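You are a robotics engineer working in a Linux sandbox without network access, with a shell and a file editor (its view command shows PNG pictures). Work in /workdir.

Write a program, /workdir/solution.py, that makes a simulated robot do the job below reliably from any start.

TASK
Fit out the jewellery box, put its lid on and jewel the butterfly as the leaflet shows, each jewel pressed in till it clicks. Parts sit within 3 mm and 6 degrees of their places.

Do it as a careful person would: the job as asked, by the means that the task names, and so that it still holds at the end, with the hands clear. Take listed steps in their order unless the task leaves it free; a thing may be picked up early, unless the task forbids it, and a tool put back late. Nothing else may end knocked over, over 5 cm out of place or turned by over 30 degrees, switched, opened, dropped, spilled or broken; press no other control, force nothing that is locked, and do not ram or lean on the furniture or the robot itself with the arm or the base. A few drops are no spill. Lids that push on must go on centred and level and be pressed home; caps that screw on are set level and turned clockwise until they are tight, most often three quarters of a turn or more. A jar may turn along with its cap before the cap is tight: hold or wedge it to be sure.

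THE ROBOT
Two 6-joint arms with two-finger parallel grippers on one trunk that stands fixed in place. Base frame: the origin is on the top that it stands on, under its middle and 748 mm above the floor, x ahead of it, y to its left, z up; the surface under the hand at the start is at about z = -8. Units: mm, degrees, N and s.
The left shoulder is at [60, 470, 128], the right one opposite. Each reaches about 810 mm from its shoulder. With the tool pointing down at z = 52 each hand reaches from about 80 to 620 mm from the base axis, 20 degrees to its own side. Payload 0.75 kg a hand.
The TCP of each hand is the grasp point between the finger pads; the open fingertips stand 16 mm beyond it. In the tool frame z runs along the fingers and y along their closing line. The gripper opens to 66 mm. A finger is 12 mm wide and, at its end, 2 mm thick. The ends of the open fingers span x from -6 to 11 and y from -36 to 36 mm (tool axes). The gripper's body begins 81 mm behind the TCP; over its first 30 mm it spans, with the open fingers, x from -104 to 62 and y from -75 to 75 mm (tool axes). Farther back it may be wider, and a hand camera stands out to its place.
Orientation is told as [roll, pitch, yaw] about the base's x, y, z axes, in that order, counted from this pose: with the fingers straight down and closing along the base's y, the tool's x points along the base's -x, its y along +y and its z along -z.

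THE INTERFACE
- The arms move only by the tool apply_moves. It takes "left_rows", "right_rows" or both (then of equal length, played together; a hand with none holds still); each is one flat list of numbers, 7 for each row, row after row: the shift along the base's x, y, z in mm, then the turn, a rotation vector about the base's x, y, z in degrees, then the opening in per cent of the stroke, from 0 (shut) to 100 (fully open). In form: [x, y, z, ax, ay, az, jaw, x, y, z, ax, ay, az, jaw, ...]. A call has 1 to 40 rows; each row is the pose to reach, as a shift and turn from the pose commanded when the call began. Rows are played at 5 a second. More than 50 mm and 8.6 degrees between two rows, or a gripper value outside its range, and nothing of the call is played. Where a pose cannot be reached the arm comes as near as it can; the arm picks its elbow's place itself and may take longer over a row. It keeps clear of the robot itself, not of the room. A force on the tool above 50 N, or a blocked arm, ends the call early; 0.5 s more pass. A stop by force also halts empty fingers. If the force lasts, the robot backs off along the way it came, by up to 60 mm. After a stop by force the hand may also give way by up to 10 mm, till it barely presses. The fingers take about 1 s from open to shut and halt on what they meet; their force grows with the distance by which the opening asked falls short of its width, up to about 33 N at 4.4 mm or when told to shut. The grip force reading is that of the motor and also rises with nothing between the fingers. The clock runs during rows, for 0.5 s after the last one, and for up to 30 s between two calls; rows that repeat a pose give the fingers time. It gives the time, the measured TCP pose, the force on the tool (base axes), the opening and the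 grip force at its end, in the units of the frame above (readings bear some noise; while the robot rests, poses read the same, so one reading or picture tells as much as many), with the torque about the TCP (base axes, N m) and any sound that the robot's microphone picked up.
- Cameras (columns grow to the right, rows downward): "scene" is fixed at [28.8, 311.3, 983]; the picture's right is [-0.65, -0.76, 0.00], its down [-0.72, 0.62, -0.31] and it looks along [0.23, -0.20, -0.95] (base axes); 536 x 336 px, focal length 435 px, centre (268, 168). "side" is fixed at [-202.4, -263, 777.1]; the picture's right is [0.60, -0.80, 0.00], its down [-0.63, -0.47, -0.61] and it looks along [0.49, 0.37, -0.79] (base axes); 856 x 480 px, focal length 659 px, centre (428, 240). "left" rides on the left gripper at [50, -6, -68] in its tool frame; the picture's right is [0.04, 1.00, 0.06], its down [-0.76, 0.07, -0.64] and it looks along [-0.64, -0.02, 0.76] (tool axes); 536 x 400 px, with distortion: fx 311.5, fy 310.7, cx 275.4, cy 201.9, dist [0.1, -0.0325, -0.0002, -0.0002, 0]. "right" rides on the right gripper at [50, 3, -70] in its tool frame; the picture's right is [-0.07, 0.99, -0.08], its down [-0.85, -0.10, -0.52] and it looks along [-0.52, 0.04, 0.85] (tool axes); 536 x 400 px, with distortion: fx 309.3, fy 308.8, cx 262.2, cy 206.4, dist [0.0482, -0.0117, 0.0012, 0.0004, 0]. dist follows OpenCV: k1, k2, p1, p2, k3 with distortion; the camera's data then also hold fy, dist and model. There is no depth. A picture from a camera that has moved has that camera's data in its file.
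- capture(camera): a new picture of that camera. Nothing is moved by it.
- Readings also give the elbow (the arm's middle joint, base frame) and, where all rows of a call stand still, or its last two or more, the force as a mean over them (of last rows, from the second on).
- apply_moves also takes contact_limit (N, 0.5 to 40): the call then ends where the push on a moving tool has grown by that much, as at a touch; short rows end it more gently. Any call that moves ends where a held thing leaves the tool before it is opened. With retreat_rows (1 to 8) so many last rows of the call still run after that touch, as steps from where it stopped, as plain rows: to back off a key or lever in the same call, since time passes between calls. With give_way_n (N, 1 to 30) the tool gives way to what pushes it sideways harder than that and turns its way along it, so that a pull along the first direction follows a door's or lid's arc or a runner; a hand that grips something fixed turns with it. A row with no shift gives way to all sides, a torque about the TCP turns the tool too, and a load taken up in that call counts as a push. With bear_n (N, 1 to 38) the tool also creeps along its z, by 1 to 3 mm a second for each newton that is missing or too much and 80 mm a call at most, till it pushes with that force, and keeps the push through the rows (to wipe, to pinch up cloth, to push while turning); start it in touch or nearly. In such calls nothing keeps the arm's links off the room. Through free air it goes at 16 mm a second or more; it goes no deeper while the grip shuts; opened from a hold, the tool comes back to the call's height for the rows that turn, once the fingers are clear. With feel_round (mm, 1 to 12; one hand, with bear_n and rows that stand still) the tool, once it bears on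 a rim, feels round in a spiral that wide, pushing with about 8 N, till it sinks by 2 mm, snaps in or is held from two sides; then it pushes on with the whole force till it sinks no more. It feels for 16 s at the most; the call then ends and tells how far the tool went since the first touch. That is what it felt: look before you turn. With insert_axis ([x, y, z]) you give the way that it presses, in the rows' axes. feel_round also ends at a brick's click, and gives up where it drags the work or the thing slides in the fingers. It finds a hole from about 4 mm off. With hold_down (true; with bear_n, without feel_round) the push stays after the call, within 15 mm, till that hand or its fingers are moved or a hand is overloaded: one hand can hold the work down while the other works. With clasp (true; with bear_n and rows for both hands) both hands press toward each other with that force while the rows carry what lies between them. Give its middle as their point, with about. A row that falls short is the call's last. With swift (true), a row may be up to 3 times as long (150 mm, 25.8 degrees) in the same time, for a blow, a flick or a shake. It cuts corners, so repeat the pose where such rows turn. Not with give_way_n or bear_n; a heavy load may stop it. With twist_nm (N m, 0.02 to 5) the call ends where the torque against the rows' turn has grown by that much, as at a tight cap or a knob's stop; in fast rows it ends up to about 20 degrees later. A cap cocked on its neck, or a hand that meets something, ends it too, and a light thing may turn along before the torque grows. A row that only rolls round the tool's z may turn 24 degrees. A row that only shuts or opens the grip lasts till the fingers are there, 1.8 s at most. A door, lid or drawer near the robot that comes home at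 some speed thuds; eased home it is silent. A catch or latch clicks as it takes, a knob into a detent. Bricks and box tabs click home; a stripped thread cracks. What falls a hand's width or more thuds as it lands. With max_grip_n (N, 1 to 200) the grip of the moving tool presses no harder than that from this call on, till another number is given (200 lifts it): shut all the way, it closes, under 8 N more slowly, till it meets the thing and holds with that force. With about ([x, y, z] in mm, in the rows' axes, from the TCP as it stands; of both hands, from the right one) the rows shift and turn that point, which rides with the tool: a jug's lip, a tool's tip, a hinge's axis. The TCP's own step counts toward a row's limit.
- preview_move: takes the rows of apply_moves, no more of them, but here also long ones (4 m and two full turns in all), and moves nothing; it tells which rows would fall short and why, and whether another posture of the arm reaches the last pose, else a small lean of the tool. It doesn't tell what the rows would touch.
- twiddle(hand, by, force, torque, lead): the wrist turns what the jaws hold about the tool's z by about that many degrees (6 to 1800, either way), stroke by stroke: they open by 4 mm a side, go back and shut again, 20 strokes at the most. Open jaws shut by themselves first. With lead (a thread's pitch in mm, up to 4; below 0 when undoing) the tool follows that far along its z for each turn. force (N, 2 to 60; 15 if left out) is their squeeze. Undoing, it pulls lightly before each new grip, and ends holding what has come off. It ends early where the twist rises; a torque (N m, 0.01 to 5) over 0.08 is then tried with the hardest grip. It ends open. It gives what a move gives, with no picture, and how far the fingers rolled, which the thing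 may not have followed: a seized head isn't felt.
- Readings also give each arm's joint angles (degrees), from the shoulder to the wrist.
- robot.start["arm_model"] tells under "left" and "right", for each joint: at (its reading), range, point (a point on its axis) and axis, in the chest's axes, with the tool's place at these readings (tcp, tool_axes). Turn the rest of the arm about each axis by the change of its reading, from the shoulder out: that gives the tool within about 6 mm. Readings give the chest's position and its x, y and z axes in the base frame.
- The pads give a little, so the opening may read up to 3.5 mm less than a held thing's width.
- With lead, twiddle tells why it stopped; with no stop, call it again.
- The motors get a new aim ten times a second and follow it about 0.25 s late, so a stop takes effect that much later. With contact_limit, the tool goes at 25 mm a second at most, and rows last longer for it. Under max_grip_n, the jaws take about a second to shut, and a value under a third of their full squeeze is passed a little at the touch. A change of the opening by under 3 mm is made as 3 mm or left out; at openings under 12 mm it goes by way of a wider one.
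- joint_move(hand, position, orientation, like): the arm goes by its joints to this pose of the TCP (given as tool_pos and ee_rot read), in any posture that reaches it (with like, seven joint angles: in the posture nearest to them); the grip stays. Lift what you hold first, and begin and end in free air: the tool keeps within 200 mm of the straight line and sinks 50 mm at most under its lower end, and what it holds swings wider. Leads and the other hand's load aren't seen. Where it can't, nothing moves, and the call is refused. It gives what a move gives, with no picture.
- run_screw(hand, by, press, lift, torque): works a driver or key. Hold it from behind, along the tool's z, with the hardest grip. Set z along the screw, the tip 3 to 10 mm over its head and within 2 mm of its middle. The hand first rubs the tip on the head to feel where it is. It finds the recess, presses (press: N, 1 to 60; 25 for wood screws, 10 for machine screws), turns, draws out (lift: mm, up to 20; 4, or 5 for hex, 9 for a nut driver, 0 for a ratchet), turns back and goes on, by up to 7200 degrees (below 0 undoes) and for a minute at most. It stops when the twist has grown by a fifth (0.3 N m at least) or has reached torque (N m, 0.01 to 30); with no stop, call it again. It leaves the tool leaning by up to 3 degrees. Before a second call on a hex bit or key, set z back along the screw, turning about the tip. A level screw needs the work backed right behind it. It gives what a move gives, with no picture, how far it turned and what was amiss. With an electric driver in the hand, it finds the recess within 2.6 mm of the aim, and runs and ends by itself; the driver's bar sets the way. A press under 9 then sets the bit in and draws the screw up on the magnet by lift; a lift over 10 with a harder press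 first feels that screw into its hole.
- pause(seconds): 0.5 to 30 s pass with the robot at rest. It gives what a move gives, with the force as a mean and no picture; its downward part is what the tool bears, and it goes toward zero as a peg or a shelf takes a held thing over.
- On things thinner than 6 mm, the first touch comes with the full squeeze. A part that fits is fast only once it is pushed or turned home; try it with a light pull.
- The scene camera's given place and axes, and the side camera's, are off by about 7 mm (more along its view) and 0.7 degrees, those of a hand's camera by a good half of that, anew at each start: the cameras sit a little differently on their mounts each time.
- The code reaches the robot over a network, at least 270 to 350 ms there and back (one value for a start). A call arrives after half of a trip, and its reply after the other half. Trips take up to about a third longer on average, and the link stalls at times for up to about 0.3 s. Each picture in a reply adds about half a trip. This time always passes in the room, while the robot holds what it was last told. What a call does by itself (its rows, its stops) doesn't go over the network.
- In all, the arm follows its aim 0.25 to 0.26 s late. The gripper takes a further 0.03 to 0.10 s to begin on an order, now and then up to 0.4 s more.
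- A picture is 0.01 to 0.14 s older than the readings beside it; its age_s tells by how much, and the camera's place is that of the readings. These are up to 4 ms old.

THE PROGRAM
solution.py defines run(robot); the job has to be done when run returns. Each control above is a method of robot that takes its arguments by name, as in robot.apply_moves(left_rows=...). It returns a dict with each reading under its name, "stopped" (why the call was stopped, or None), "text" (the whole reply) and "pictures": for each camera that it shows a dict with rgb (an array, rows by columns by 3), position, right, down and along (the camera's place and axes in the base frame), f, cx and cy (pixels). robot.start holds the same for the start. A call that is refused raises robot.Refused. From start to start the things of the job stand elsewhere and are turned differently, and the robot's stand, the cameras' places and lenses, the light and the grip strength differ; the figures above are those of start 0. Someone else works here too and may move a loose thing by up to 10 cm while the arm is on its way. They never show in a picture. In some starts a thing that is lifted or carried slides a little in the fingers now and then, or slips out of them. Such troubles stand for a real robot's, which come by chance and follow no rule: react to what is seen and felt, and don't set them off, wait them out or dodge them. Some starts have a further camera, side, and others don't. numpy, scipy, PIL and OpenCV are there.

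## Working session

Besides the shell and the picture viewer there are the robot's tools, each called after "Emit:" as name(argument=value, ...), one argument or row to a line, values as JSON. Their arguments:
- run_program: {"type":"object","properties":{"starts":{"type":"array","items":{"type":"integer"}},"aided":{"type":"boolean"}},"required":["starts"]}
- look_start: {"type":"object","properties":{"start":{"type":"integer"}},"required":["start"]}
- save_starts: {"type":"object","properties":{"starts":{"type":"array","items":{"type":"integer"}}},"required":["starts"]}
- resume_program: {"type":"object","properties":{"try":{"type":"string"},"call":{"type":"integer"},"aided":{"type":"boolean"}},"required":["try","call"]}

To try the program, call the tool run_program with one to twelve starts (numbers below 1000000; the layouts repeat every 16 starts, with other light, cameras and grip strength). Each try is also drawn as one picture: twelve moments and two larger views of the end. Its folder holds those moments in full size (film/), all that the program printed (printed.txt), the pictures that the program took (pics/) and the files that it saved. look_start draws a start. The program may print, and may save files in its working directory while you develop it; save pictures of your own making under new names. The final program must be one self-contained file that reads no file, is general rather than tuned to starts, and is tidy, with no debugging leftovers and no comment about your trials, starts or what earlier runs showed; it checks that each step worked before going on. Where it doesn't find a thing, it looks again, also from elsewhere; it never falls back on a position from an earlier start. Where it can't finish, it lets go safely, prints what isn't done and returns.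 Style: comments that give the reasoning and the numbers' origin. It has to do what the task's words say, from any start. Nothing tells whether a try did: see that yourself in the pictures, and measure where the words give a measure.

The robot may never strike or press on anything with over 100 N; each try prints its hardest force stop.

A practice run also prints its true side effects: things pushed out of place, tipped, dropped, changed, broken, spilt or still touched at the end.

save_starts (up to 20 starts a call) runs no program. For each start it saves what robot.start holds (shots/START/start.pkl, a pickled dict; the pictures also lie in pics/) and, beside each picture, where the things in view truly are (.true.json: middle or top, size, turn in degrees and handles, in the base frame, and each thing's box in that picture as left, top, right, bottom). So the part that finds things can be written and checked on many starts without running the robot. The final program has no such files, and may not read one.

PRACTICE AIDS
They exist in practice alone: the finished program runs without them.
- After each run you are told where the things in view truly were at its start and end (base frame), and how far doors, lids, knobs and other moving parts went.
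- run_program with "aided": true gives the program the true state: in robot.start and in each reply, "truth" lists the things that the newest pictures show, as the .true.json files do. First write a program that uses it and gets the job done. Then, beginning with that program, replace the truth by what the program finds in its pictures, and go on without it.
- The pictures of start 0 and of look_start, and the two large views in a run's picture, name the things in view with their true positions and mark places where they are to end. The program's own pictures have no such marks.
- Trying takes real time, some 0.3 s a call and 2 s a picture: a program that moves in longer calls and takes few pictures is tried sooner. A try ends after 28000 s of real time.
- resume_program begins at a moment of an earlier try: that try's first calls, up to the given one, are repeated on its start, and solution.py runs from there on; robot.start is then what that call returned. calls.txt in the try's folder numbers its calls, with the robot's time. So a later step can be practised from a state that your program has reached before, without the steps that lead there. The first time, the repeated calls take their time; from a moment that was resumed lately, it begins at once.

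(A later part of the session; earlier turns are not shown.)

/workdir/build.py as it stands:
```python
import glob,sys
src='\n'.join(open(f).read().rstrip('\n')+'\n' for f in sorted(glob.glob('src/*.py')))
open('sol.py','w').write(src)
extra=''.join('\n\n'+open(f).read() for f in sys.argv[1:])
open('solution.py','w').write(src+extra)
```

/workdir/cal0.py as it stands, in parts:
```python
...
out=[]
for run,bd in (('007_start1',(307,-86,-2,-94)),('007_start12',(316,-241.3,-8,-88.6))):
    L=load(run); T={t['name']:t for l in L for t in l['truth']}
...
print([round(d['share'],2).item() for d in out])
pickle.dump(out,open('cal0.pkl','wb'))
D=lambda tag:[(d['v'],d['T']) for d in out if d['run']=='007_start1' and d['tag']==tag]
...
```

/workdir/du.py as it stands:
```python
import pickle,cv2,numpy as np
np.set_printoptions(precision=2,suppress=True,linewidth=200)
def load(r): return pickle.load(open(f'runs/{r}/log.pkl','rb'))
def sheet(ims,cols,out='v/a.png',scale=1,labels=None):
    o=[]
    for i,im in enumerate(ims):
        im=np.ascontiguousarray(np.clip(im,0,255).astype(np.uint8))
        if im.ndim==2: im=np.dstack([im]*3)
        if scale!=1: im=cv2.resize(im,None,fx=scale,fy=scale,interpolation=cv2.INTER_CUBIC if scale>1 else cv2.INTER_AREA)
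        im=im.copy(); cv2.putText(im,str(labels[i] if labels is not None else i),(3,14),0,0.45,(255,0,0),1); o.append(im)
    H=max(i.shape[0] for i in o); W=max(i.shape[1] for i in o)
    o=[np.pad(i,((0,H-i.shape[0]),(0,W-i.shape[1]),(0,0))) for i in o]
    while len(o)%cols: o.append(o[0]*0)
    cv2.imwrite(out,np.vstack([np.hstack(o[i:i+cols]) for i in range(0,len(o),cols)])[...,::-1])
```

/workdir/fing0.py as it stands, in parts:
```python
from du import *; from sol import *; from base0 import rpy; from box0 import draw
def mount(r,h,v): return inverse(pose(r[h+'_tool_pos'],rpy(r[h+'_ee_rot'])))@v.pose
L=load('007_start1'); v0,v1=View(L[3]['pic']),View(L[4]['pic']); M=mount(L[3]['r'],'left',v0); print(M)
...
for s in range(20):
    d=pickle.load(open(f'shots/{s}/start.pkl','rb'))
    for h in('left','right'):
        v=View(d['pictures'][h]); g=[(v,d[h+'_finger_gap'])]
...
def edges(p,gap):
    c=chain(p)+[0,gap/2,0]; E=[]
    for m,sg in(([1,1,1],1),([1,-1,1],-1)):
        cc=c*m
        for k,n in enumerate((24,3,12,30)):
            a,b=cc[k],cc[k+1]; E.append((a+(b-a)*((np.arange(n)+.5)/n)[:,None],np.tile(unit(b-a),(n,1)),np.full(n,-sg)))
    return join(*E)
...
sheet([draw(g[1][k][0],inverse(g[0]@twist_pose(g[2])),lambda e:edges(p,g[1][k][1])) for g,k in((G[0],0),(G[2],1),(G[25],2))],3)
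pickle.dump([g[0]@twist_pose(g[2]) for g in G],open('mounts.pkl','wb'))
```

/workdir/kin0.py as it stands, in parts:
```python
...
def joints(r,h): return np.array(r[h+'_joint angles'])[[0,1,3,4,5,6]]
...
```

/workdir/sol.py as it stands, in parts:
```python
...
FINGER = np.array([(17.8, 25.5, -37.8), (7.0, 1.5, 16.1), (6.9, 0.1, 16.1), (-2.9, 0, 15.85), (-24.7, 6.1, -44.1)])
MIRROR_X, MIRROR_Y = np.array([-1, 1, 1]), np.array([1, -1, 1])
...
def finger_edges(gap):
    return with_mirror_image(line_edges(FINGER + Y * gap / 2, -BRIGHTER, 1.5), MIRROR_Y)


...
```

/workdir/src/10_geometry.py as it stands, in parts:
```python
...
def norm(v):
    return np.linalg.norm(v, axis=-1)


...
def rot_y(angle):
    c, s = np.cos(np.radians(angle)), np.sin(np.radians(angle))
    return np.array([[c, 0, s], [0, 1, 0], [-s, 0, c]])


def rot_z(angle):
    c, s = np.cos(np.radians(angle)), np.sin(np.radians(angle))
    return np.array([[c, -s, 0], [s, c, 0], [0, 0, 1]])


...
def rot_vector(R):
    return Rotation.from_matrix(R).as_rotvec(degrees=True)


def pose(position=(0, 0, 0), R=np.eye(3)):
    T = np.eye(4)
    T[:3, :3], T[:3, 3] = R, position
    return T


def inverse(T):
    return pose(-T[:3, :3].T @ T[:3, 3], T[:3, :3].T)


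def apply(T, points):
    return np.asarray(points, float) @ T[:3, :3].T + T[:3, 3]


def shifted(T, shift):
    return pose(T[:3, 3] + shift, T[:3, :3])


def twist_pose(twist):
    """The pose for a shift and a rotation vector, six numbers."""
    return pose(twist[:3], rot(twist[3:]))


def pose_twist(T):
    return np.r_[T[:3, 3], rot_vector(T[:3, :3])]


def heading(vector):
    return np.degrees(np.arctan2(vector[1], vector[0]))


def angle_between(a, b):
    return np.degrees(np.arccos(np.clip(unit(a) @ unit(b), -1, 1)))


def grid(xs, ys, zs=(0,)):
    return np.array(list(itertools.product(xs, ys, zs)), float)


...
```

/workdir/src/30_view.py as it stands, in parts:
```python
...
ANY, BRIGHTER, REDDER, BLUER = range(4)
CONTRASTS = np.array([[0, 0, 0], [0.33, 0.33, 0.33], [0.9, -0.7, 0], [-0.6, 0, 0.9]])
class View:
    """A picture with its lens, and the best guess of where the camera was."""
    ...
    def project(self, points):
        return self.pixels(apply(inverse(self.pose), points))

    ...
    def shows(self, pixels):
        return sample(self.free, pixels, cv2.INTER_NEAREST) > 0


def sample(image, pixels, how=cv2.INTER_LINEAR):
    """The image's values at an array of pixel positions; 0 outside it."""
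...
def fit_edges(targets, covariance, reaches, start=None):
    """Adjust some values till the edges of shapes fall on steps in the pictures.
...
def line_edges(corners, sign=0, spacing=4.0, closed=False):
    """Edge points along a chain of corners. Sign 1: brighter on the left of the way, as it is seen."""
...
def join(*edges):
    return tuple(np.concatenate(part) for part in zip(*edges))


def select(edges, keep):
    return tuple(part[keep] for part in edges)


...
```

View /workdir/v/a.png

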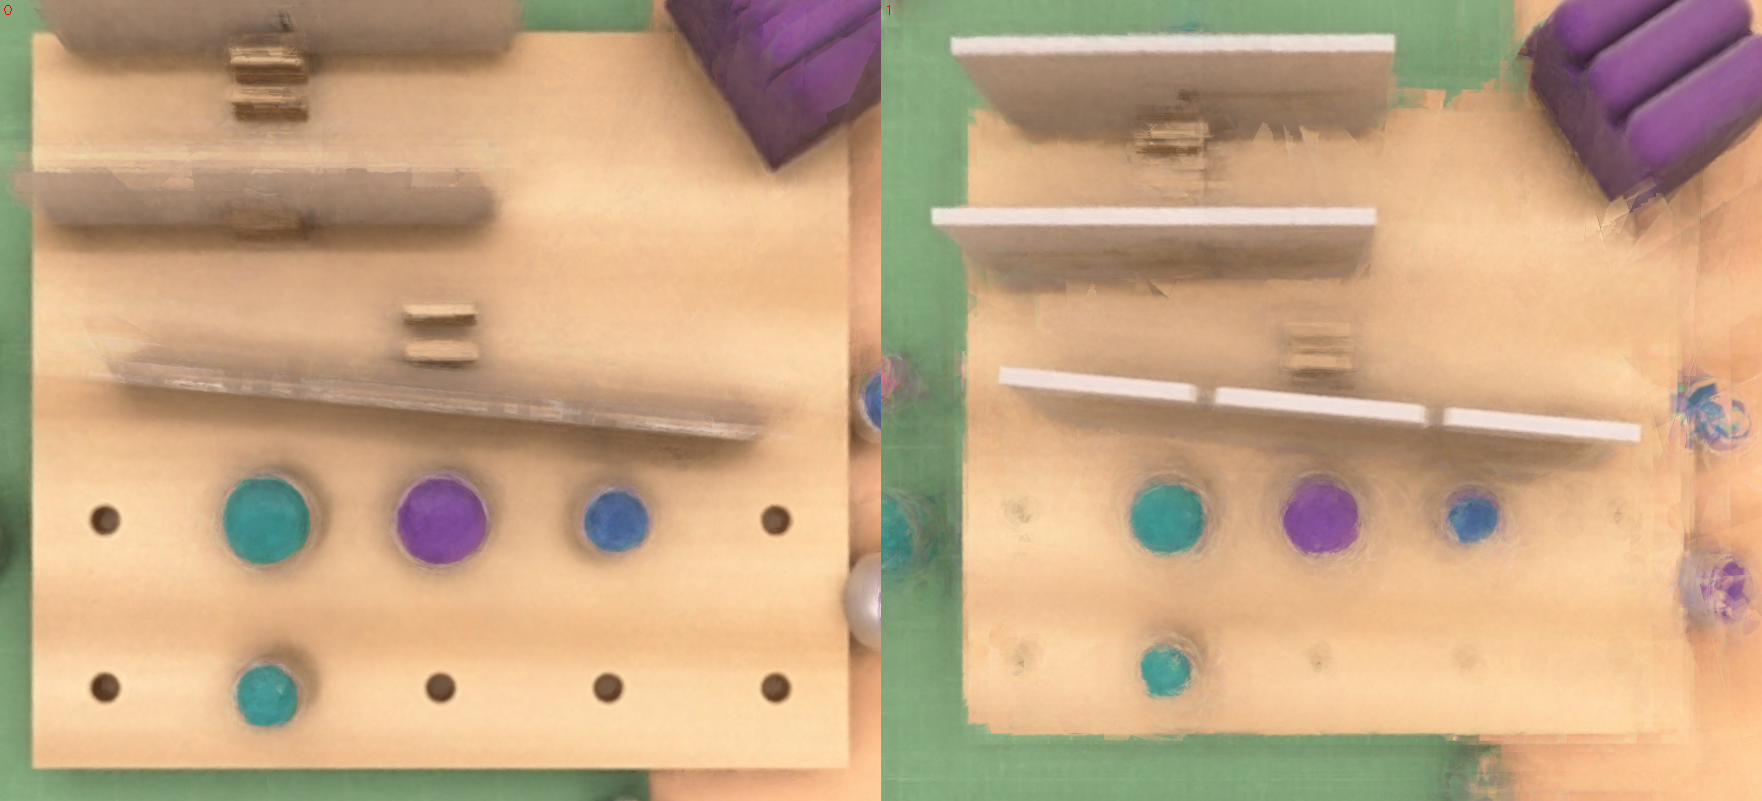

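```bash
cd /workdir && cat > cal1.py <<'E'
from du import *; from sol import *; import kin0; from base0 import rpy
O=pickle.load(open('cal0.pkl','rb')); MM=pickle.load(open('mounts.pkl','rb'))
def feats(h,q):
    p,R,P,A=kin0.fk(h,q,True); com=[(P[1]+P[2])/2,(P[2]+P[3])/2,P[3]+R[:,2]*80]; m=[.8,.75,.9]
    tq=lambda j,k0:sum(np.cross(com[k]-P[j],[0,0,-9.81*m[k]])@A[j] for k in range(k0,3))/1000
    return np.array([0,tq(1,0),tq(2,1),tq(3,2),tq(4,2),0])
for run,s in(('007_start1',1),('007_start12',12)):
  for h in('left',):
    D=[d for d in O if d['run']==run and d['h']==h]; M=MM[2*s+(h=='right')]
    tags=sorted({d['tag'] for d in D})
    for d in D:
        d['q']=kin0.ik(h,d['r'][h+'_tool_pos'],rpy(d['r'][h+'_ee_rot'])); d['g']=feats(h,d['q']); d['sg']=np.sign(kin0.joints(d['r'],h)-kin0.joints(d['rprev'],h))
        d['L']=np.linalg.cholesky(np.linalg.inv(np.linalg.inv(d['info'])*2+np.diag([.3,.3,.3,.1,.1,.1])**2)).T
    for name,sig in (('off',[5]*6+[0]*24),('off+flex',[5]*6+[0]*6+[1]*6+[0]*12),('off+flex+shift',[5]*6+[30]*3+[0]*3+[1]*6+[0]*12),('off+flex+base',[5]*6+[30]*3+[5]*3+[1]*6+[0]*12),('off+flex+shift+mount',[5]*6+[30]*3+[0]*3+[1]*6+[1,1,1,.3,.3,.3]+[0]*6),('+lash',[5]*6+[30]*3+[0]*3+[1]*6+[1,1,1,.3,.3,.3]+[.5]*6)):
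        sig=np.array(sig+[.5,.5,1.5,.4]*3,float)
        def errs(x):
            x=x*sig; out=[]
            for d in D:
                p,R=kin0.fk(h,d['q']+x[:6]+x[12:18]*d['g']+x[24:30]*d['sg']); C=twist_pose(x[6:12])@pose(p,R)@M@twist_pose(x[18:24])
                y=x[30+4*tags.index(d['tag']):][:4]; W=d['W']@pose(y[:3],rot_z(y[3]))
                out.append(pose_twist(inverse(d['T'])@inverse(C)@W))
            return np.array(out)
        r=least_squares(lambda x:np.r_[np.concatenate([d['L']@e for d,e in zip(D,errs(x))]),x],np.zeros(42),loss='soft_l1',max_nfev=12)
        e=errs(r.x); x=r.x*sig; print(run,name,round(r.cost),np.sqrt((e**2).mean(0)))
        if 'shift' in name or 'lash' in name: print('    ',x[:6],x[6:9],x[13:17],x[18:24],x[24:30],x[30:])
    if s==1: print(np.hstack([e[i::3][:14] for i in range(3)]).round(1))
E
time python3 cal1.py
```

```text
007_start1 off 355 [1.58 1.42 1.43 0.34 0.51 0.12]
007_start1 off+flex 313 [1.37 1.53 1.07 0.38 0.53 0.12]
007_start1 off+flex+shift 262 [1.19 1.21 0.93 0.3  0.53 0.15]
     [-0.67 -0.35  0.91  2.11 -2.23 -4.29] [-6.54  0.39  0.65] [ 0.01 -0.17 -0.39 -0.38] [-0. -0.  0. -0. -0.  0.] [ 0.  0.  0. -0.  0. -0.] [ 0.01  0.   -0.46  0.2   0.03 -0.01  0.29 -0.13 -0.03 -0.    0.17 -0.04]
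007_start1 off+flex+base 306 [1.29 1.28 0.9  0.28 0.52 0.23]
007_start1 off+flex+shift+mount 73 [0.37 0.27 1.05 0.3  0.5  0.12]
     [-0.8  -0.23  0.14  2.26 -2.19 -4.44] [-7.45  0.83  0.8 ] [ 0.03 -0.02  0.15  0.19] [-0.01 -0.88 -0.57  0.18 -0.08 -0.02] [ 0. -0.  0.  0. -0. -0.] [ 0.04 -0.   -0.95  0.34  0.02  0.02  0.73 -0.2   0.    0.02  0.21 -0.13]
007_start1 +lash 201 [0.72 0.66 1.   0.31 0.53 0.26]
     [-0.69 -0.36  0.36  2.15 -1.95 -4.25] [-6.72  0.47 -0.85] [ 0.01 -0.1  -0.06 -0.11] [-0.12 -0.29 -0.14  0.12 -0.05  0.  ] [ 0.01  0.02  0.   -0.01 -0.05 -0.02] [ 0.01  0.   -0.11  0.06  0.01  0.    0.09 -0.03 -0.01 -0.    0.03 -0.01]
[[-3.2  0.9  4.9 -0.5  2.8 -0.5  0.8 -0.2 -1.3 -0.1 -0.2  0.4  0.1 -0.4 -1.6 -0.   0.   0.4]
 [ 0.4 -0.4 -1.3 -0.1  0.2  0.3  1.2 -0.2 -1.   1.2  1.7 -0.1  0.5 -0.1 -0.9  0.3  0.3  0.3]
 [-0.4  0.1  1.1 -0.3 -0.5 -0.5  0.5 -0.4  1.2 -0.2 -0.6 -0.3 -0.1  0.2  0.4 -0.3 -0.2 -0.3]
 [-0.6  0.2  0.2 -0.  -0.4 -0.2 -0.5 -0.2  1.   0.4 -0.  -0.2 -0.5  0.1  1.4 -0.2 -0.5 -0.4]
 [-0.1 -0.1  0.4  0.4 -0.2 -0.3 -0.7 -0.1  0.1  0.3  0.  -0.3 -0.3 -0.6  0.5  0.5  0.  -0.2]
 [ 0.  -0.5  0.5 -0.3 -0.1 -0.3  0.3 -0.   0.4  0.3 -0.2 -0.4 -0.1 -0.7  0.2  0.2 -0.1 -0.3]
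 [ 0.2 -0.6  0.2  0.3  0.1 -0.2  0.6 -0.1  0.7  0.2 -0.2 -0.3  0.7  0.9  1.1 -0.1  0.  -0.2]
 [ 0.2  1.   0.4 -0.2  0.1 -0.2  0.1  0.5 -0.  -0.2  0.2 -0.1  0.7  2.   0.5 -0.3 -0.2 -0.3]
 [-0.7  0.8  0.8  0.1 -0.  -0.2 -0.1  1.   0.6 -0.1 -0.1 -0.2  0.1  1.  -0.4 -0.2 -0.   0.1]
 [ 0.   1.  -0.4 -0.3  0.1  0.1  0.3  0.4 -0.1 -0.2  0.   0.1 -0.1  0.6  0.1 -0.3 -0.   0.1]
 [-0.3  0.7 -0.3 -0.2  0.1  0.1 -0.2  0.5 -0.3 -0.2  0.   0.1 -1.1  0.9 -0.3 -0.1  0.1  0.1]
 [-0.4  0.8 -0.  -0.3 -0.1  0.2 -0.9  0.1 -0.5 -0.3  0.   0.1 -0.4  0.3 -0.5 -0.3  0.1  0.1]
 [-1.1 -0.4 -0.6 -0.2 -0.1  0.  -0.7 -1.  -0.3 -0.3 -0.1  0.1 -0.1 -0.6 -0.2 -0.2 -0.2  0.2]
 [ 0.1 -0.4 -0.2 -0.1 -0.1  0.2  0.5 -0.1  0.2 -0.1  0.   0.3  0.3 -1.3 -0.2 -0.1 -0.1  0.2]]
007_start12 off 214 [1.18 1.29 0.54 0.26 0.21 0.08]
007_start12 off+flex 169 [0.92 1.08 0.46 0.32 0.28 0.08]
007_start12 off+flex+shift 167 [0.93 1.07 0.44 0.31 0.29 0.08]
     [-0.12  1.06 -0.94 -0.85  1.38  2.68] [ 1.51 -0.02  3.04] [-0.07  0.1  -0.92 -1.27] [-0. -0.  0. -0. -0.  0.] [ 0. -0.  0. -0. -0.  0.] [-0.34  0.22 -0.99 -0.76  0.39  0.12  0.98 -0.34  0.    0.    0.    0.  ]
007_start12 off+flex+base 153 [0.89 0.97 0.34 0.27 0.22 0.08]
007_start12 off+flex+shift+mount 70 [0.42 0.35 0.38 0.25 0.24 0.12]
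     [ 0.16  0.02  0.01 -0.87  1.48  3.45] [ 5.   -1.41  1.78] [-0.02  0.01 -0.08 -0.01] [-0.08 -0.64 -0.48  0.23 -0.02 -0.05] [-0.  0. -0. -0.  0. -0.] [-0.03  0.   -0.09 -0.16  0.02  0.02  0.09  0.09  0.    0.    0.    0.  ]
007_start12 +lash 36 [0.19 0.2  0.35 0.23 0.18 0.07]
     [ 0.22 -0.41  0.14 -0.85  1.4   3.28] [ 6.02 -2.39  1.56] [0.02 0.06 0.49 0.23] [-0.03 -1.04 -1.29  0.1   0.01 -0.02] [-0.    0.    0.   -0.02  0.01 -0.01] [-0.11 -0.14 -0.35 -0.52 -0.04  0.18  0.34 -0.09  0.    0.    0.    0.  ]
real	0m23.947s
user	0m34.868s
sys	0m0.251s
```

```bash
cd /workdir && python3 - <<'E'
s=open('cal1.py').read()
s=s.replace("np.zeros(42),loss='soft_l1',max_nfev=12)","np.zeros(42),method='lm',max_nfev=400)")
s=s.replace("D=[d for d in O if d['run']==run and d['h']==h];","D=[d for d in O if d['run']==run and d['h']==h][1:];").replace("for h in('left',):","for h in('left','right'):")
s=s.replace("(('off',[5]*6+[0]*24),('off+flex',[5]*6+[0]*6+[1]*6+[0]*12),('off+flex+shift',[5]*6+[30]*3+[0]*3+[1]*6+[0]*12),('off+flex+base',[5]*6+[30]*3+[5]*3+[1]*6+[0]*12),","(('off+mount',[5]*6+[0]*12+[1,1,1,.3,.3,.3]+[0]*6),('off+shift+mount',[5]*6+[30]*3+[0]*9+[1,1,1,.3,.3,.3]+[0]*6),")
s=s.replace("    if s==1: print","    if s==111: print").replace(",x[30:])",")")
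open('cal1.py','w').write(s)
E
export OMP_NUM_THREADS=1; time python3 cal1.py
```

```text
007_start1 off+mount 184 [0.38 0.33 0.5  0.27 0.28 0.07]
007_start1 off+shift+mount 48 [0.23 0.19 0.25 0.25 0.28 0.08]
     [-0.8   0.03  0.01  2.26 -2.24 -4.49] [-7.83  1.06  0.64] [0. 0. 0. 0.] [-0.01 -1.44 -1.21  0.01 -0.07 -0.02] [0. 0. 0. 0. 0. 0.]
007_start1 off+flex+shift+mount 47 [0.23 0.19 0.24 0.26 0.27 0.08]
     [-0.8  -0.12  0.26  2.26 -2.22 -4.52] [-7.59  0.85  0.57] [ 0.01 -0.06  0.08  0.13] [ 0.03 -1.46 -1.14  0.02 -0.08 -0.03] [0. 0. 0. 0. 0. 0.]
007_start1 +lash 46 [0.23 0.18 0.24 0.25 0.27 0.08]
     [-0.8  -0.12  0.32  2.26 -2.23 -4.56] [-7.53  0.85  0.68] [ 0.01 -0.07  0.1   0.18] [ 0.04 -1.47 -1.1   0.02 -0.08 -0.03] [ 0.01  0.   -0.    0.    0.    0.04]
007_start1 off+mount 183 [0.4  0.47 1.41 0.84 0.25 0.11]
007_start1 off+shift+mount 116 [0.39 0.3  1.26 0.77 0.31 0.11]
     [-0.79 -0.17 -0.33  3.22 -1.84  3.79] [-6.66 -5.21 -0.39] [0. 0. 0. 0.] [-0.27 -0.24 -0.27  0.37  0.11  0.13] [0. 0. 0. 0. 0. 0.]
007_start1 off+flex+shift+mount 82 [0.46 0.27 0.91 0.68 0.32 0.14]
     [-1.22 -0.65 -5.43  3.12 -2.28  3.23] [-9.81 -2.76  3.37] [ 0.09  1.52  0.09 -0.63] [-0.81 -0.54  0.25  0.4   0.12  0.19] [0. 0. 0. 0. 0. 0.]
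007_start1 +lash 78 [0.44 0.29 0.9  0.66 0.34 0.15]
     [-1.23 -0.72 -5.37  3.05 -2.37  3.16] [-10.26  -2.36   3.52] [ 0.1   1.52  0.14 -0.54] [-0.93 -0.3  -0.03  0.43  0.13  0.21] [-0.01 -0.    0.01  0.01  0.05  0.03]
007_start12 off+mount 99 [0.24 0.36 0.44 0.23 0.23 0.07]
007_start12 off+shift+mount 49 [0.22 0.23 0.36 0.23 0.21 0.08]
     [ 0.19 -0.19  0.23 -0.86  1.43  3.32] [ 5.48 -1.99  0.24] [0. 0. 0. 0.] [-0.05 -0.45 -2.24  0.05 -0.   -0.04] [0. 0. 0. 0. 0. 0.]
007_start12 off+flex+shift+mount 45 [0.2  0.21 0.35 0.22 0.19 0.08]
     [ 0.21 -0.39  0.14 -0.85  1.4   3.29] [ 5.88 -2.39  1.4 ] [0.02 0.06 0.47 0.18] [ 0.02 -1.05 -1.38  0.08  0.   -0.04] [0. 0. 0. 0. 0. 0.]
007_start12 +lash 44 [0.19 0.2  0.35 0.22 0.19 0.08]
     [ 0.21 -0.37  0.05 -0.85  1.39  3.34] [ 5.82 -2.27  1.48] [0.02 0.08 0.37 0.14] [ 0.   -1.07 -1.35  0.08 -0.   -0.04] [-0.   -0.    0.   -0.02  0.   -0.03]
007_start12 off+mount 1420 [0.63 3.33 3.01 1.11 1.41 0.93]
007_start12 off+shift+mount 1376 [0.68 3.3  3.   1.07 1.45 0.93]
     [ 1.14  1.22  1.59 -1.59 -3.95 -1.05] [-5.08  3.86 15.06] [0. 0. 0. 0.] [ 0.88 -4.26 -0.62 -0.45  0.11 -0.05] [0. 0. 0. 0. 0. 0.]
007_start12 off+flex+shift+mount 1165 [0.86 2.96 2.03 0.97 1.45 0.98]
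     [ 1.47  4.35  7.16 -1.45 -1.63 -0.53] [-6.79 -2.07  3.2 ] [-0.52 -2.36 -1.04  0.41] [ 1.54 -3.57 -2.57 -0.73  0.16 -0.08] [0. 0. 0. 0. 0. 0.]
007_start12 +lash 1088 [0.98 2.62 2.08 0.94 1.35 1.  ]
     [ 1.6   1.65  7.75 -1.42 -1.37 -0.46] [-1.81  0.06  0.74] [-0.2  -2.27 -2.12 -0.01] [ 1.66 -4.   -2.16 -0.89  0.37  0.06] [ 0.2  -0.19  0.   -0.08 -0.1  -0.  ]
real	0m13.226s
user	0m12.946s
sys	0m0.196s
```

```bash
cd /workdir
cat > src/20_arm.py <<'E'

# ---------------------------------------------------------------------------------------------
# The arms.
# ---------------------------------------------------------------------------------------------

class Trouble(Exception):
    """A step went wrong. Whoever catches this looks again and starts the step afresh."""


FINGERS_DOWN = np.diag([-1.0, 1.0, -1.0])
STROKE = 66.0
JOINTS = [0, 1, 3, 4, 5, 6]              # the third of the seven joint readings is a dummy
ELBOW_BEND = 11.23                       # the upper arm leans forward by this at zero (from arm_model)
# From stepping each joint to and fro: how far it rests from its command (the middle and half the
# width of its friction band), and its stiffness in N m per degree.
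DROOP = np.array([0.0, 0.8, 0.45, 0.0, -0.1, 0.0])
PLAY = np.array([0.15, 0.6, 0.35, 0.18, 0.27, 0.15])
STIFFNESS = np.array([1.0, 3.4, 3.4, 0.6, 1.0, 0.2])


class Arm:
    """One arm: its kinematics, its errors, and moves that make up for its friction."""

    def __init__(self, robot, name):
        self.robot, self.name = robot, name
        model = robot.start["arm_model"][name]
        points = np.array(model["point"])
        self.side = np.sign(model["axis"][0][2])                 # the left arm is the mirror image
        self.shoulder = points[1] + robot.start["chest position"]
        self.upper, self.fore = norm(points[3] - points[1]), norm(points[5] - points[3])
        self.hand = norm(model["tcp"] - points[5])
        self.limits = np.array(model["range"])[JOINTS]
        self.errors = np.zeros(15)       # zero errors of the joints, shift of the base, twist of the hand
        self.droop = DROOP.copy()
        self.opening = STROKE
        self.sounds = ""
        self.read(robot.start)
        self.aim = self.q - DROOP
        self.mount = inverse(self.chain(self.q)[0]) @ View(robot.start["pictures"][name]).pose

    def chain(self, q):
        """The tool's pose as the motors tell it, with a point on each joint's axis and that axis."""
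        waist = rot_z(self.side * q[0])
        elbow = self.shoulder + (waist @ rot_y(q[1] + ELBOW_BEND))[:, 2] * self.upper
        fore = waist @ rot_y(q[1] + q[2]) @ rot_z(self.side * q[3])
        wrist = elbow + fore[:, 2] * self.fore
        tool = fore @ rot_y(q[4]) @ rot_z(self.side * q[5])
        axes = [self.side * Z, waist[:, 1], waist[:, 1], self.side * fore[:, 2], fore[:, 1], self.side * tool[:, 2]]
        return pose(wrist + tool[:, 2] * self.hand, tool), [self.shoulder] * 2 + [elbow] + [wrist] * 3, axes

    def unchain(self, T):
        """The joints for such a pose, elbow up and wrist bent down. Out of reach, the arm is straight."""
        wrist = T[:3, 3] - T[:3, 2] * self.hand - self.shoulder
        cosine = np.clip((wrist @ wrist - self.upper ** 2 - self.fore ** 2) / (2 * self.upper * self.fore), -1, 1)
        bend = np.arccos(cosine)
        lean = np.arctan2(norm(wrist[:2]), wrist[2]) - np.arctan2(self.fore * np.sin(bend),
                                                                 self.upper + self.fore * cosine)
        M = (rot_z(heading(wrist)) @ rot_y(np.degrees(lean + bend))).T @ T[:3, :3]
        return np.array([self.side * heading(wrist), np.degrees(lean) - ELBOW_BEND, np.degrees(bend) + ELBOW_BEND,
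                         self.side * heading(M[:, 2]), angle_between(M[:, 2], Z),
                         self.side * heading((-M[2, 0], M[2, 1]))])

    def tool(self, q=None, errors=None):
        """Where the fingers truly are at these joint readings."""
        errors = self.errors if errors is None else errors
        T = self.chain((self.q if q is None else q) + errors[:6])[0]
        return shifted(T, errors[6:9]) @ twist_pose(errors[9:])

    def joints_for(self, T):
        return self.unchain(shifted(T @ inverse(twist_pose(self.errors[9:])), -self.errors[6:9])) - self.errors[:6]

    def margin(self, T):
        """By how many degrees this pose is clear of the joints' limits; below zero it is out of reach."""
        q = self.joints_for(T)
        own_base = (norm((T[:3, 3] - self.shoulder)[:2]) - 170) / 3
        # A nearly straight elbow or wrist makes small moves of the tool into large ones of the joints.
        return min((q - self.limits[:, 0]).min() - 2, (self.limits[:, 1] - q).min() - 2,
                   q[2] - ELBOW_BEND - 22, q[4] - 20, own_base)

    def read(self, reply):
        turn = Rotation.from_euler("xyz", reply[self.name + "_ee_rot"], degrees=True).as_matrix()
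        self.q = self.unchain(pose(reply[self.name + "_tool_pos"], turn @ FINGERS_DOWN))
        self.gap = reply[self.name + "_finger_gap"]
        self.reply = reply

    def rehome(self, T):
        """Go to a pose in free air by an absolute command, so that the commanded pose is known."""
        self.aim = self.joints_for(T) - DROOP
        T = self.chain(self.aim)[0]
        turn = Rotation.from_matrix(T[:3, :3] @ FINGERS_DOWN).as_euler("xyz", degrees=True)
        self.read(self.robot.joint_move(hand=self.name, position=T[:3, 3].tolist(), orientation=turn.tolist(),
                                        like=np.insert(self.aim, 2, 0).tolist()))
        self.droop = DROOP.copy()

    def play(self, aims, **options):
        """Command these joint angles one after the other, a row each (more where a step is too long)."""
        steps, last = [], self.aim
        for aim in aims:
            twist = pose_twist(inverse(self.chain(last)[0]) @ self.chain(aim)[0])
            count = int(max(norm(twist[:3]) / 46, norm(twist[3:]) / 8.2)) + 1
            steps += list(np.linspace(last, aim, count + 1)[1:])
            last = aim
        for first in range(0, len(steps), 40):
            start, rows = self.chain(self.aim)[0], []
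            for aim in steps[first:first + 40]:
                T = self.chain(aim)[0]
                rows += [*(T - start)[:3, 3], *rot_vector(T[:3, :3] @ start[:3, :3].T), 100 * self.opening / STROKE]
            reply = self.robot.apply_moves(**{self.name + "_rows": [float(v) for v in rows]}, **options)
            self.read(reply)
            self.aim = aim
            if reply["stopped"]:
                self.aim = self.q - self.droop
                raise Trouble(f"the {self.name} arm was stopped: {reply['stopped']}")

    def follow(self, path):
        """Lead the joints along a path. Each is commanded ahead by its friction, the way it is going."""
        before, way, aims = self.q, np.zeros(6), []
        for last, q in zip([self.q] + list(path), path):
            way = np.where(np.abs(q - last) > 0.03, np.sign(q - last), way)
            aims.append(np.where(way == 0, self.aim, q - self.droop + way * PLAY))
        self.play(aims + aims[-1:])
        # A joint that has moved rests at the near end of its band, one that stuck somewhere within it.
        lag = self.q - self.aim
        moved = np.clip((self.q - before) * way / 1.5, 0, 0.7)
        self.droop = np.clip(self.droop + moved * (lag + way * PLAY - self.droop), lag - PLAY, lag + PLAY)

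    def swing(self, T):
        """A long move in free air, joint by joint, slowing toward its end."""
        goal = self.joints_for(T)
        poses = [self.tool(q) for q in np.linspace(self.q, goal, 9)]
        twists = np.array([pose_twist(inverse(a) @ b) for a, b in zip(poses, poses[1:])])
        count = int(8 * max(norm(twists[:, :3]).max() / 40, norm(twists[:, 3:]).max() / 7.9)) + 1
        shares = np.r_[np.arange(count) + 0.5, count - 0.1, count] / count
        self.follow([self.q + (goal - self.q) * share for share in shares])

    def glide(self, T, step=12.0):
        """A straight move of about so many mm a row, slowing toward its end."""
        start = self.tool()
        twist = pose_twist(inverse(start) @ T)
        count = int(max(norm(twist[:3]) / step, norm(twist[3:]) / 5)) + 1
        shares = np.r_[np.arange(count) + 0.6, count] / count
        self.follow([self.joints_for(start @ twist_pose(twist * share)) for share in shares])

    def settle(self, T, sideways=0.5, height=1.0):
        """Creep onto a pose. The big joints slip by a millimetre at a time, so the wrist does the last bit."""
        tip = Z * 16
        for _ in range(8):
            miss = apply(T, tip) - apply(self.tool(), tip)
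            turn = norm(pose_twist(inverse(self.tool()) @ T)[3:])
            if abs(miss[2]) > height or norm(miss[:2]) > 2.0 + sideways or turn > 1.0:
                self.follow([self.joints_for(T)])
            elif norm(miss[:2]) > sideways:
                effect = np.array([apply(self.tool(self.q + e), tip) for e in np.eye(6)[3:5]]) - apply(self.tool(), tip)
                self.follow([self.q + np.r_[0, 0, 0, np.linalg.lstsq(effect.T, miss * [1, 1, 0], rcond=None)[0], 0]])
            else:
                return

    def jaws(self, opening, **options):
        self.opening = min(opening, STROKE)
        self.play([self.aim] * 2, **options)

    def yielding(self, force):
        """By how much the commands have to lead the joints for the fingertips to push with this force."""
        T, points, axes = self.chain(self.q + self.errors[:6])
        return np.cross(axes, apply(T, Z * 16) - points) @ force / 1000 / STIFFNESS

    def look(self):
        view = View(self.robot.capture(camera=self.name)["pictures"][self.name])
        view.arm, view.q, view.gap = self, self.q, self.gap
        self.register(view)
        return view

    def register(self, view):
        """Give a picture of this hand its true pose, and blank the fingers out."""
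        view.pose = self.tool(view.q) @ self.mount
        view.free[:] = 1
        # Behind the outline a finger swells into its carriage, which fills the picture's corner.
        outline = np.vstack([(24, 90, -38), (22, 40, -38), FINGER, (-32, 8, -64), (-32, 150, -64)]) + Y * view.gap / 2
        for points in (outline, outline * MIRROR_Y):
            chain = line_edges(points, spacing=1.0, closed=True)[0]
            pixels = view.pixels(apply(inverse(self.mount), chain)).round().astype(np.int32)
            cv2.fillPoly(view.free, [pixels], 0)
            cv2.polylines(view.free, [pixels], True, 0, 5)

    def fit_mount(self, views):
        """Find the camera's true place on the hand from the fingers' outline; it errs most along its view."""
        targets = [(view, lambda eye, gap=view.gap: finger_edges(gap),
                    lambda twist: inverse(self.mount @ twist_pose(twist))) for view in views]
        for view in views:
            view.free[:] = 1
        spread = np.diag([3, 3, 6, 0.3, 0.3, 0.3]) ** 2
        best = max((fit_edges(targets, spread, (32, 16, 8, 4, 2), np.r_[start, 0, 0, 0])
                    for start in grid((-3, 3), (0,), (-10, 0, 10))), key=lambda fit: fit.found)
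        if best.share < 0.6:
            raise Trouble(f"the {self.name} camera does not see its fingers")
        self.mount = self.mount @ twist_pose(best.values)
        for view in views:
            self.register(view)
E
cat >> src/30_view.py <<'E'

def top_down(view, middle, z, cell, count):
    """The picture as it lies on a level plane: count x count cells, indexed [x, y], and which are seen."""
    steps = (np.arange(count) - (count - 1) / 2) * cell
    x, y = np.meshgrid(middle[0] + steps, middle[1] + steps, indexing="ij")
    pixels = view.project(np.stack([x, y, np.full(x.shape, z)], -1))
    return sample(view.rgb, pixels), view.shows(pixels)


def scan(views, edges, middle, radius, yaws, cell, count=3):
    """The best few level poses of a shape around a point, by how well its level edges meet steps.

    Gives (score, pose) pairs. The shape's origin stays at the point's height.
    """
    points, directions, signs = select(edges, np.abs(edges[1][:, 2]) < 0.01)
    half, rim = int(radius / cell), int(norm(points[:, :2]).max() / cell) + 2
    size, width = 2 * (half + rim) + 1, 2 * half + 1
    fields = {}
    for z, kind in set(zip(points[:, 2], np.abs(signs))):
        field = 0
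        for view in views:
            rgb, seen = top_down(view, middle, middle[2] + z, cell / 2, 2 * size)
            rgb = cv2.GaussianBlur(rgb, (0, 0), 0.8)
            slope = cv2.Sobel(rgb, -1, 0, 1, scale=0.25) + 1j * cv2.Sobel(rgb, -1, 1, 0, scale=0.25)
            slope /= np.sqrt(rgb.mean(2, keepdims=True) + 20)
            # A step's direction as a complex number; squared where it may go either way.
            slope = (slope ** 2).mean(2) if kind == ANY else slope @ CONTRASTS[kind]
            field = field + slope / (np.abs(slope) + 0.7) * cv2.erode(seen.astype(np.uint8), np.ones((7, 7)))
        field = cv2.GaussianBlur(np.dstack([field.real, field.imag]).astype(np.float32), (0, 0), 1.2)
        fields[z, kind] = cv2.split(cv2.resize(field, (size, size), interpolation=cv2.INTER_AREA))
    scores = np.zeros((len(yaws), width, width), np.float32)
    for score, yaw in zip(scores, yaws):
        corners = (points @ rot_z(yaw).T / cell).round().astype(int) + rim
        inward = directions @ rot_z(yaw + 90).T @ [1, 1j, 0]
        weights = np.where(signs == ANY, inward ** 2, inward * np.sign(signs)).astype(np.complex64)
        for (i, j, _), z, sign, weight in zip(corners, points[:, 2], signs, weights):
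            real, imaginary = fields[z, abs(sign)]
            score += weight.real * real[i:i + width, j:j + width] + weight.imag * imaginary[i:i + width, j:j + width]
    scores /= len(points) * len(views)
    found = []
    for _ in range(count):
        k, i, j = np.unravel_index(scores.argmax(), scores.shape)
        found.append((scores[k, i, j], pose(np.add(middle, ((i - half) * cell, (j - half) * cell, 0)), rot_z(yaws[k]))))
        scores[max(k - 3, 0):k + 4, max(i - 3, 0):i + 4, max(j - 3, 0):j + 4] = -1
    return found


def fit_pose(views, edges, T, spread, reaches, starts=((0, 0, 0),)):
    """Refine a shape's pose. Spread: how far it may be off along and about its own axes."""
    targets = [(view, edges, lambda twist, seen=inverse(view.pose) @ T: seen @ twist_pose(twist)) for view in views]
    fit = max((fit_edges(targets, np.diag(np.square(spread)), reaches, np.r_[start, 0, 0, 0]) for start in starts),
              key=lambda fit: fit.found)
    fit.pose = T @ twist_pose(fit.values)
    return fit
E
python3 build.py; cat > t_scan.py <<'E'
from du import *; from sol import *; import time
class FR:
    def __init__(s,st): s.start=st
O=pickle.load(open('cal0.pkl','rb')); MM=pickle.load(open('mounts.pkl','rb'))
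arms={}
for d in O[::2]:
    s=int(d['run'].split('start')[1]); h=d['h']
    a=Arm(FR(pickle.load(open(f'shots/{s}/start.pkl','rb'))),h); a.mount=MM[2*s+(h=='right')]; a.read(d['r']); v=d['v']; v.q=a.q; v.gap=66; a.register(v)
    ed=dict(box=box_edges,lid=lid_edges,tray=board_edges)[d['tag']]; t=time.time()
    c=scan([v],ed(Z*1000),d['W'][:3,3]+[40,-50,0],200,np.arange(0,360 if d['tag']=='lid' else 180,4) if d['tag']!='tray' else np.arange(-130,-50,3),4); t1=time.time()-t
    F=[fit_pose([v],ed,T,[15,15,15,4,4,4],(16,10,6,3,2),grid([0],[0],[-10,0,10])) for _,T in c]
    ref=v.pose@d['T']
    print(s,d['i'],d['tag'],' | '.join('%.2f %3.0f -> %3d %.2f %4.1f'%(sc,norm((T-ref)[:3,3]),f.found,f.share,norm((f.pose-ref)[:3,3])) for (sc,T),f in zip(c,F)),'%.1f %.1f'%(t1,time.time()-t))
E
python3 t_scan.py | awk 'NR%2==0 || /tray/'
```

```text
1 10 tray 0.35   4 -> 212 0.80  0.0 | 0.21  41 -> 148 0.57 42.3 | 0.19  43 -> 122 0.44 46.8 0.1 0.3
1 12 tray 0.27   6 -> 159 0.72  2.2 | 0.22  39 -> 145 0.56 44.4 | 0.17  83 -> 143 0.52 89.9 0.1 0.3
1 14 tray 0.33   3 -> 239 0.83  0.1 | 0.20  27 -> 145 0.54 14.9 | 0.19  30 -> 162 0.55 29.4 0.1 0.3
1 16 tray 0.25   5 -> 210 0.81  0.0 | 0.19  42 -> 140 0.55 42.4 | 0.19 119 -> 123 0.46 119.2 0.1 0.3
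1 18 tray 0.31   3 -> 228 0.79  0.0 | 0.21  40 -> 155 0.55 41.3 | 0.20 123 -> 145 0.49 129.6 0.2 0.4
1 20 tray 0.37   3 -> 252 0.83  0.0 | 0.23  25 -> 155 0.51 16.9 | 0.22  82 -> 162 0.58 92.9 0.2 0.4
1 22 tray 0.21  11 -> 141 0.69  5.4 | 0.15  46 ->  92 0.38 48.1 | 0.11  92 ->  91 0.42 95.7 0.1 0.3
1 24 tray 0.20  37 -> 117 0.49 39.5 | 0.18  11 -> 157 0.79  3.9 | 0.16 266 -> 165 0.54 299.6 0.1 0.3
1 26 tray 0.15   5 -> 109 0.73  0.1 | 0.13  92 ->  64 0.74 93.5 | 0.11  89 ->  77 0.46 89.3 0.1 0.2
1 28 tray 0.25   7 -> 142 0.72  0.5 | 0.16  44 -> 151 0.55 42.3 | 0.14  44 ->  92 0.53 43.2 0.1 0.3
1 32 box 0.37   3 -> 252 0.88  0.3 | 0.29   2 -> 252 0.88  0.2 | 0.27  25 -> 185 0.72 20.8 0.2 0.4
1 36 box 0.40   2 -> 299 0.88  0.0 | 0.30   2 -> 299 0.88  0.0 | 0.27  26 -> 215 0.71 20.1 0.2 0.5
1 40 box 0.42   2 -> 344 0.96  0.0 | 0.35   2 -> 344 0.96  0.0 | 0.29  15 -> 345 0.96  0.0 0.3 0.5
1 44 box 0.35   2 -> 326 0.90  0.0 | 0.35   2 -> 326 0.90  0.0 | 0.26  18 -> 260 0.81 13.5 0.2 0.5
1 48 box 0.41   4 -> 356 0.89  0.0 | 0.35   6 -> 356 0.89  0.0 | 0.32  17 -> 291 0.73 10.7 0.2 0.5
1 52 lid 0.45   2 -> 277 1.00  0.0 | 0.20  19 ->  70 0.30 17.4 | 0.18   4 ->  75 0.26 24.7 0.3 0.4
1 56 lid 0.43   2 -> 281 1.00  0.0 | 0.20   6 -> 101 0.34 12.8 | 0.19  31 ->  91 0.40 28.0 0.3 0.4
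1 60 lid 0.43   2 -> 278 1.00  0.0 | 0.21   3 -> 109 0.39 12.3 | 0.19  30 ->  91 0.31 26.8 0.3 0.4
1 64 lid 0.55   4 -> 320 1.00  0.0 | 0.24   4 -> 112 0.35 32.8 | 0.21  30 -> 106 0.33 29.1 0.3 0.4
12 10 tray 0.26  13 -> 141 0.62  0.5 | 0.22  40 -> 135 0.53 40.7 | 0.17  29 -> 120 0.48 33.9 0.1 0.3
12 12 tray 0.26   3 -> 152 0.68  0.1 | 0.22 111 -> 148 0.53 113.7 | 0.19  38 -> 146 0.58 40.8 0.1 0.3
12 14 tray 0.21 115 -> 134 0.52 110.9 | 0.20   3 -> 137 0.72  0.0 | 0.20 115 -> 104 0.45 115.7 0.1 0.3
12 16 tray 0.16   6 -> 107 0.52  5.3 | 0.14 121 ->  66 0.44 116.7 | 0.14  13 ->  83 0.51 16.8 0.1 0.2
12 18 tray 0.30   4 -> 212 0.73  0.0 | 0.22  65 -> 101 0.61 62.0 | 0.21 108 -> 123 0.46 103.9 0.1 0.3
12 20 tray 0.23   5 -> 123 0.66  0.0 | 0.17 115 -> 110 0.56 113.0 | 0.16  40 ->  80 0.48 40.2 0.1 0.3
12 22 tray 0.21   3 -> 146 0.70  0.0 | 0.15  42 -> 101 0.59 42.0 | 0.15  42 -> 116 0.47 42.0 0.1 0.3
12 26 box 0.39   2 -> 328 0.92  0.0 | 0.27  17 -> 233 0.60  5.4 | 0.27  33 -> 221 0.76 33.1 0.3 0.5
12 30 box 0.42   2 -> 326 0.95  0.0 | 0.29  26 -> 212 0.63 26.5 | 0.28 189 -> 202 0.49 188.9 0.2 0.5
12 34 box 0.44   2 -> 360 0.86  0.0 | 0.26  35 -> 191 0.75 35.0 | 0.26  14 -> 259 0.63  6.8 0.2 0.5
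12 38 box 0.36   4 -> 292 0.94  0.0 | 0.28  17 -> 239 0.75  3.2 | 0.27  33 -> 203 0.63 26.9 0.3 0.5
12 42 box 0.26   2 -> 229 0.89  0.0 | 0.19  33 -> 165 0.79 35.1 | 0.17  28 -> 126 0.60 28.5 0.3 0.6
12 46 lid 0.59   2 -> 327 0.99  0.0 | 0.23   5 ->  89 0.28 11.3 | 0.20  26 ->  83 0.26 26.8 0.3 0.5
12 50 lid 0.39   2 -> 258 1.00  0.0 | 0.18  67 ->  71 0.26 65.7 | 0.17 109 ->  72 0.25 110.7 0.3 0.4
12 54 lid 0.48   2 -> 309 1.00  0.2 | 0.25  30 ->  94 0.30 29.8 | 0.20   3 ->  83 0.27 41.1 0.3 0.4
12 58 lid 0.44   5 -> 305 0.99  0.0 | 0.19   5 -> 111 0.35 29.9 | 0.17  64 ->  87 0.30 68.4 0.3 0.5
```

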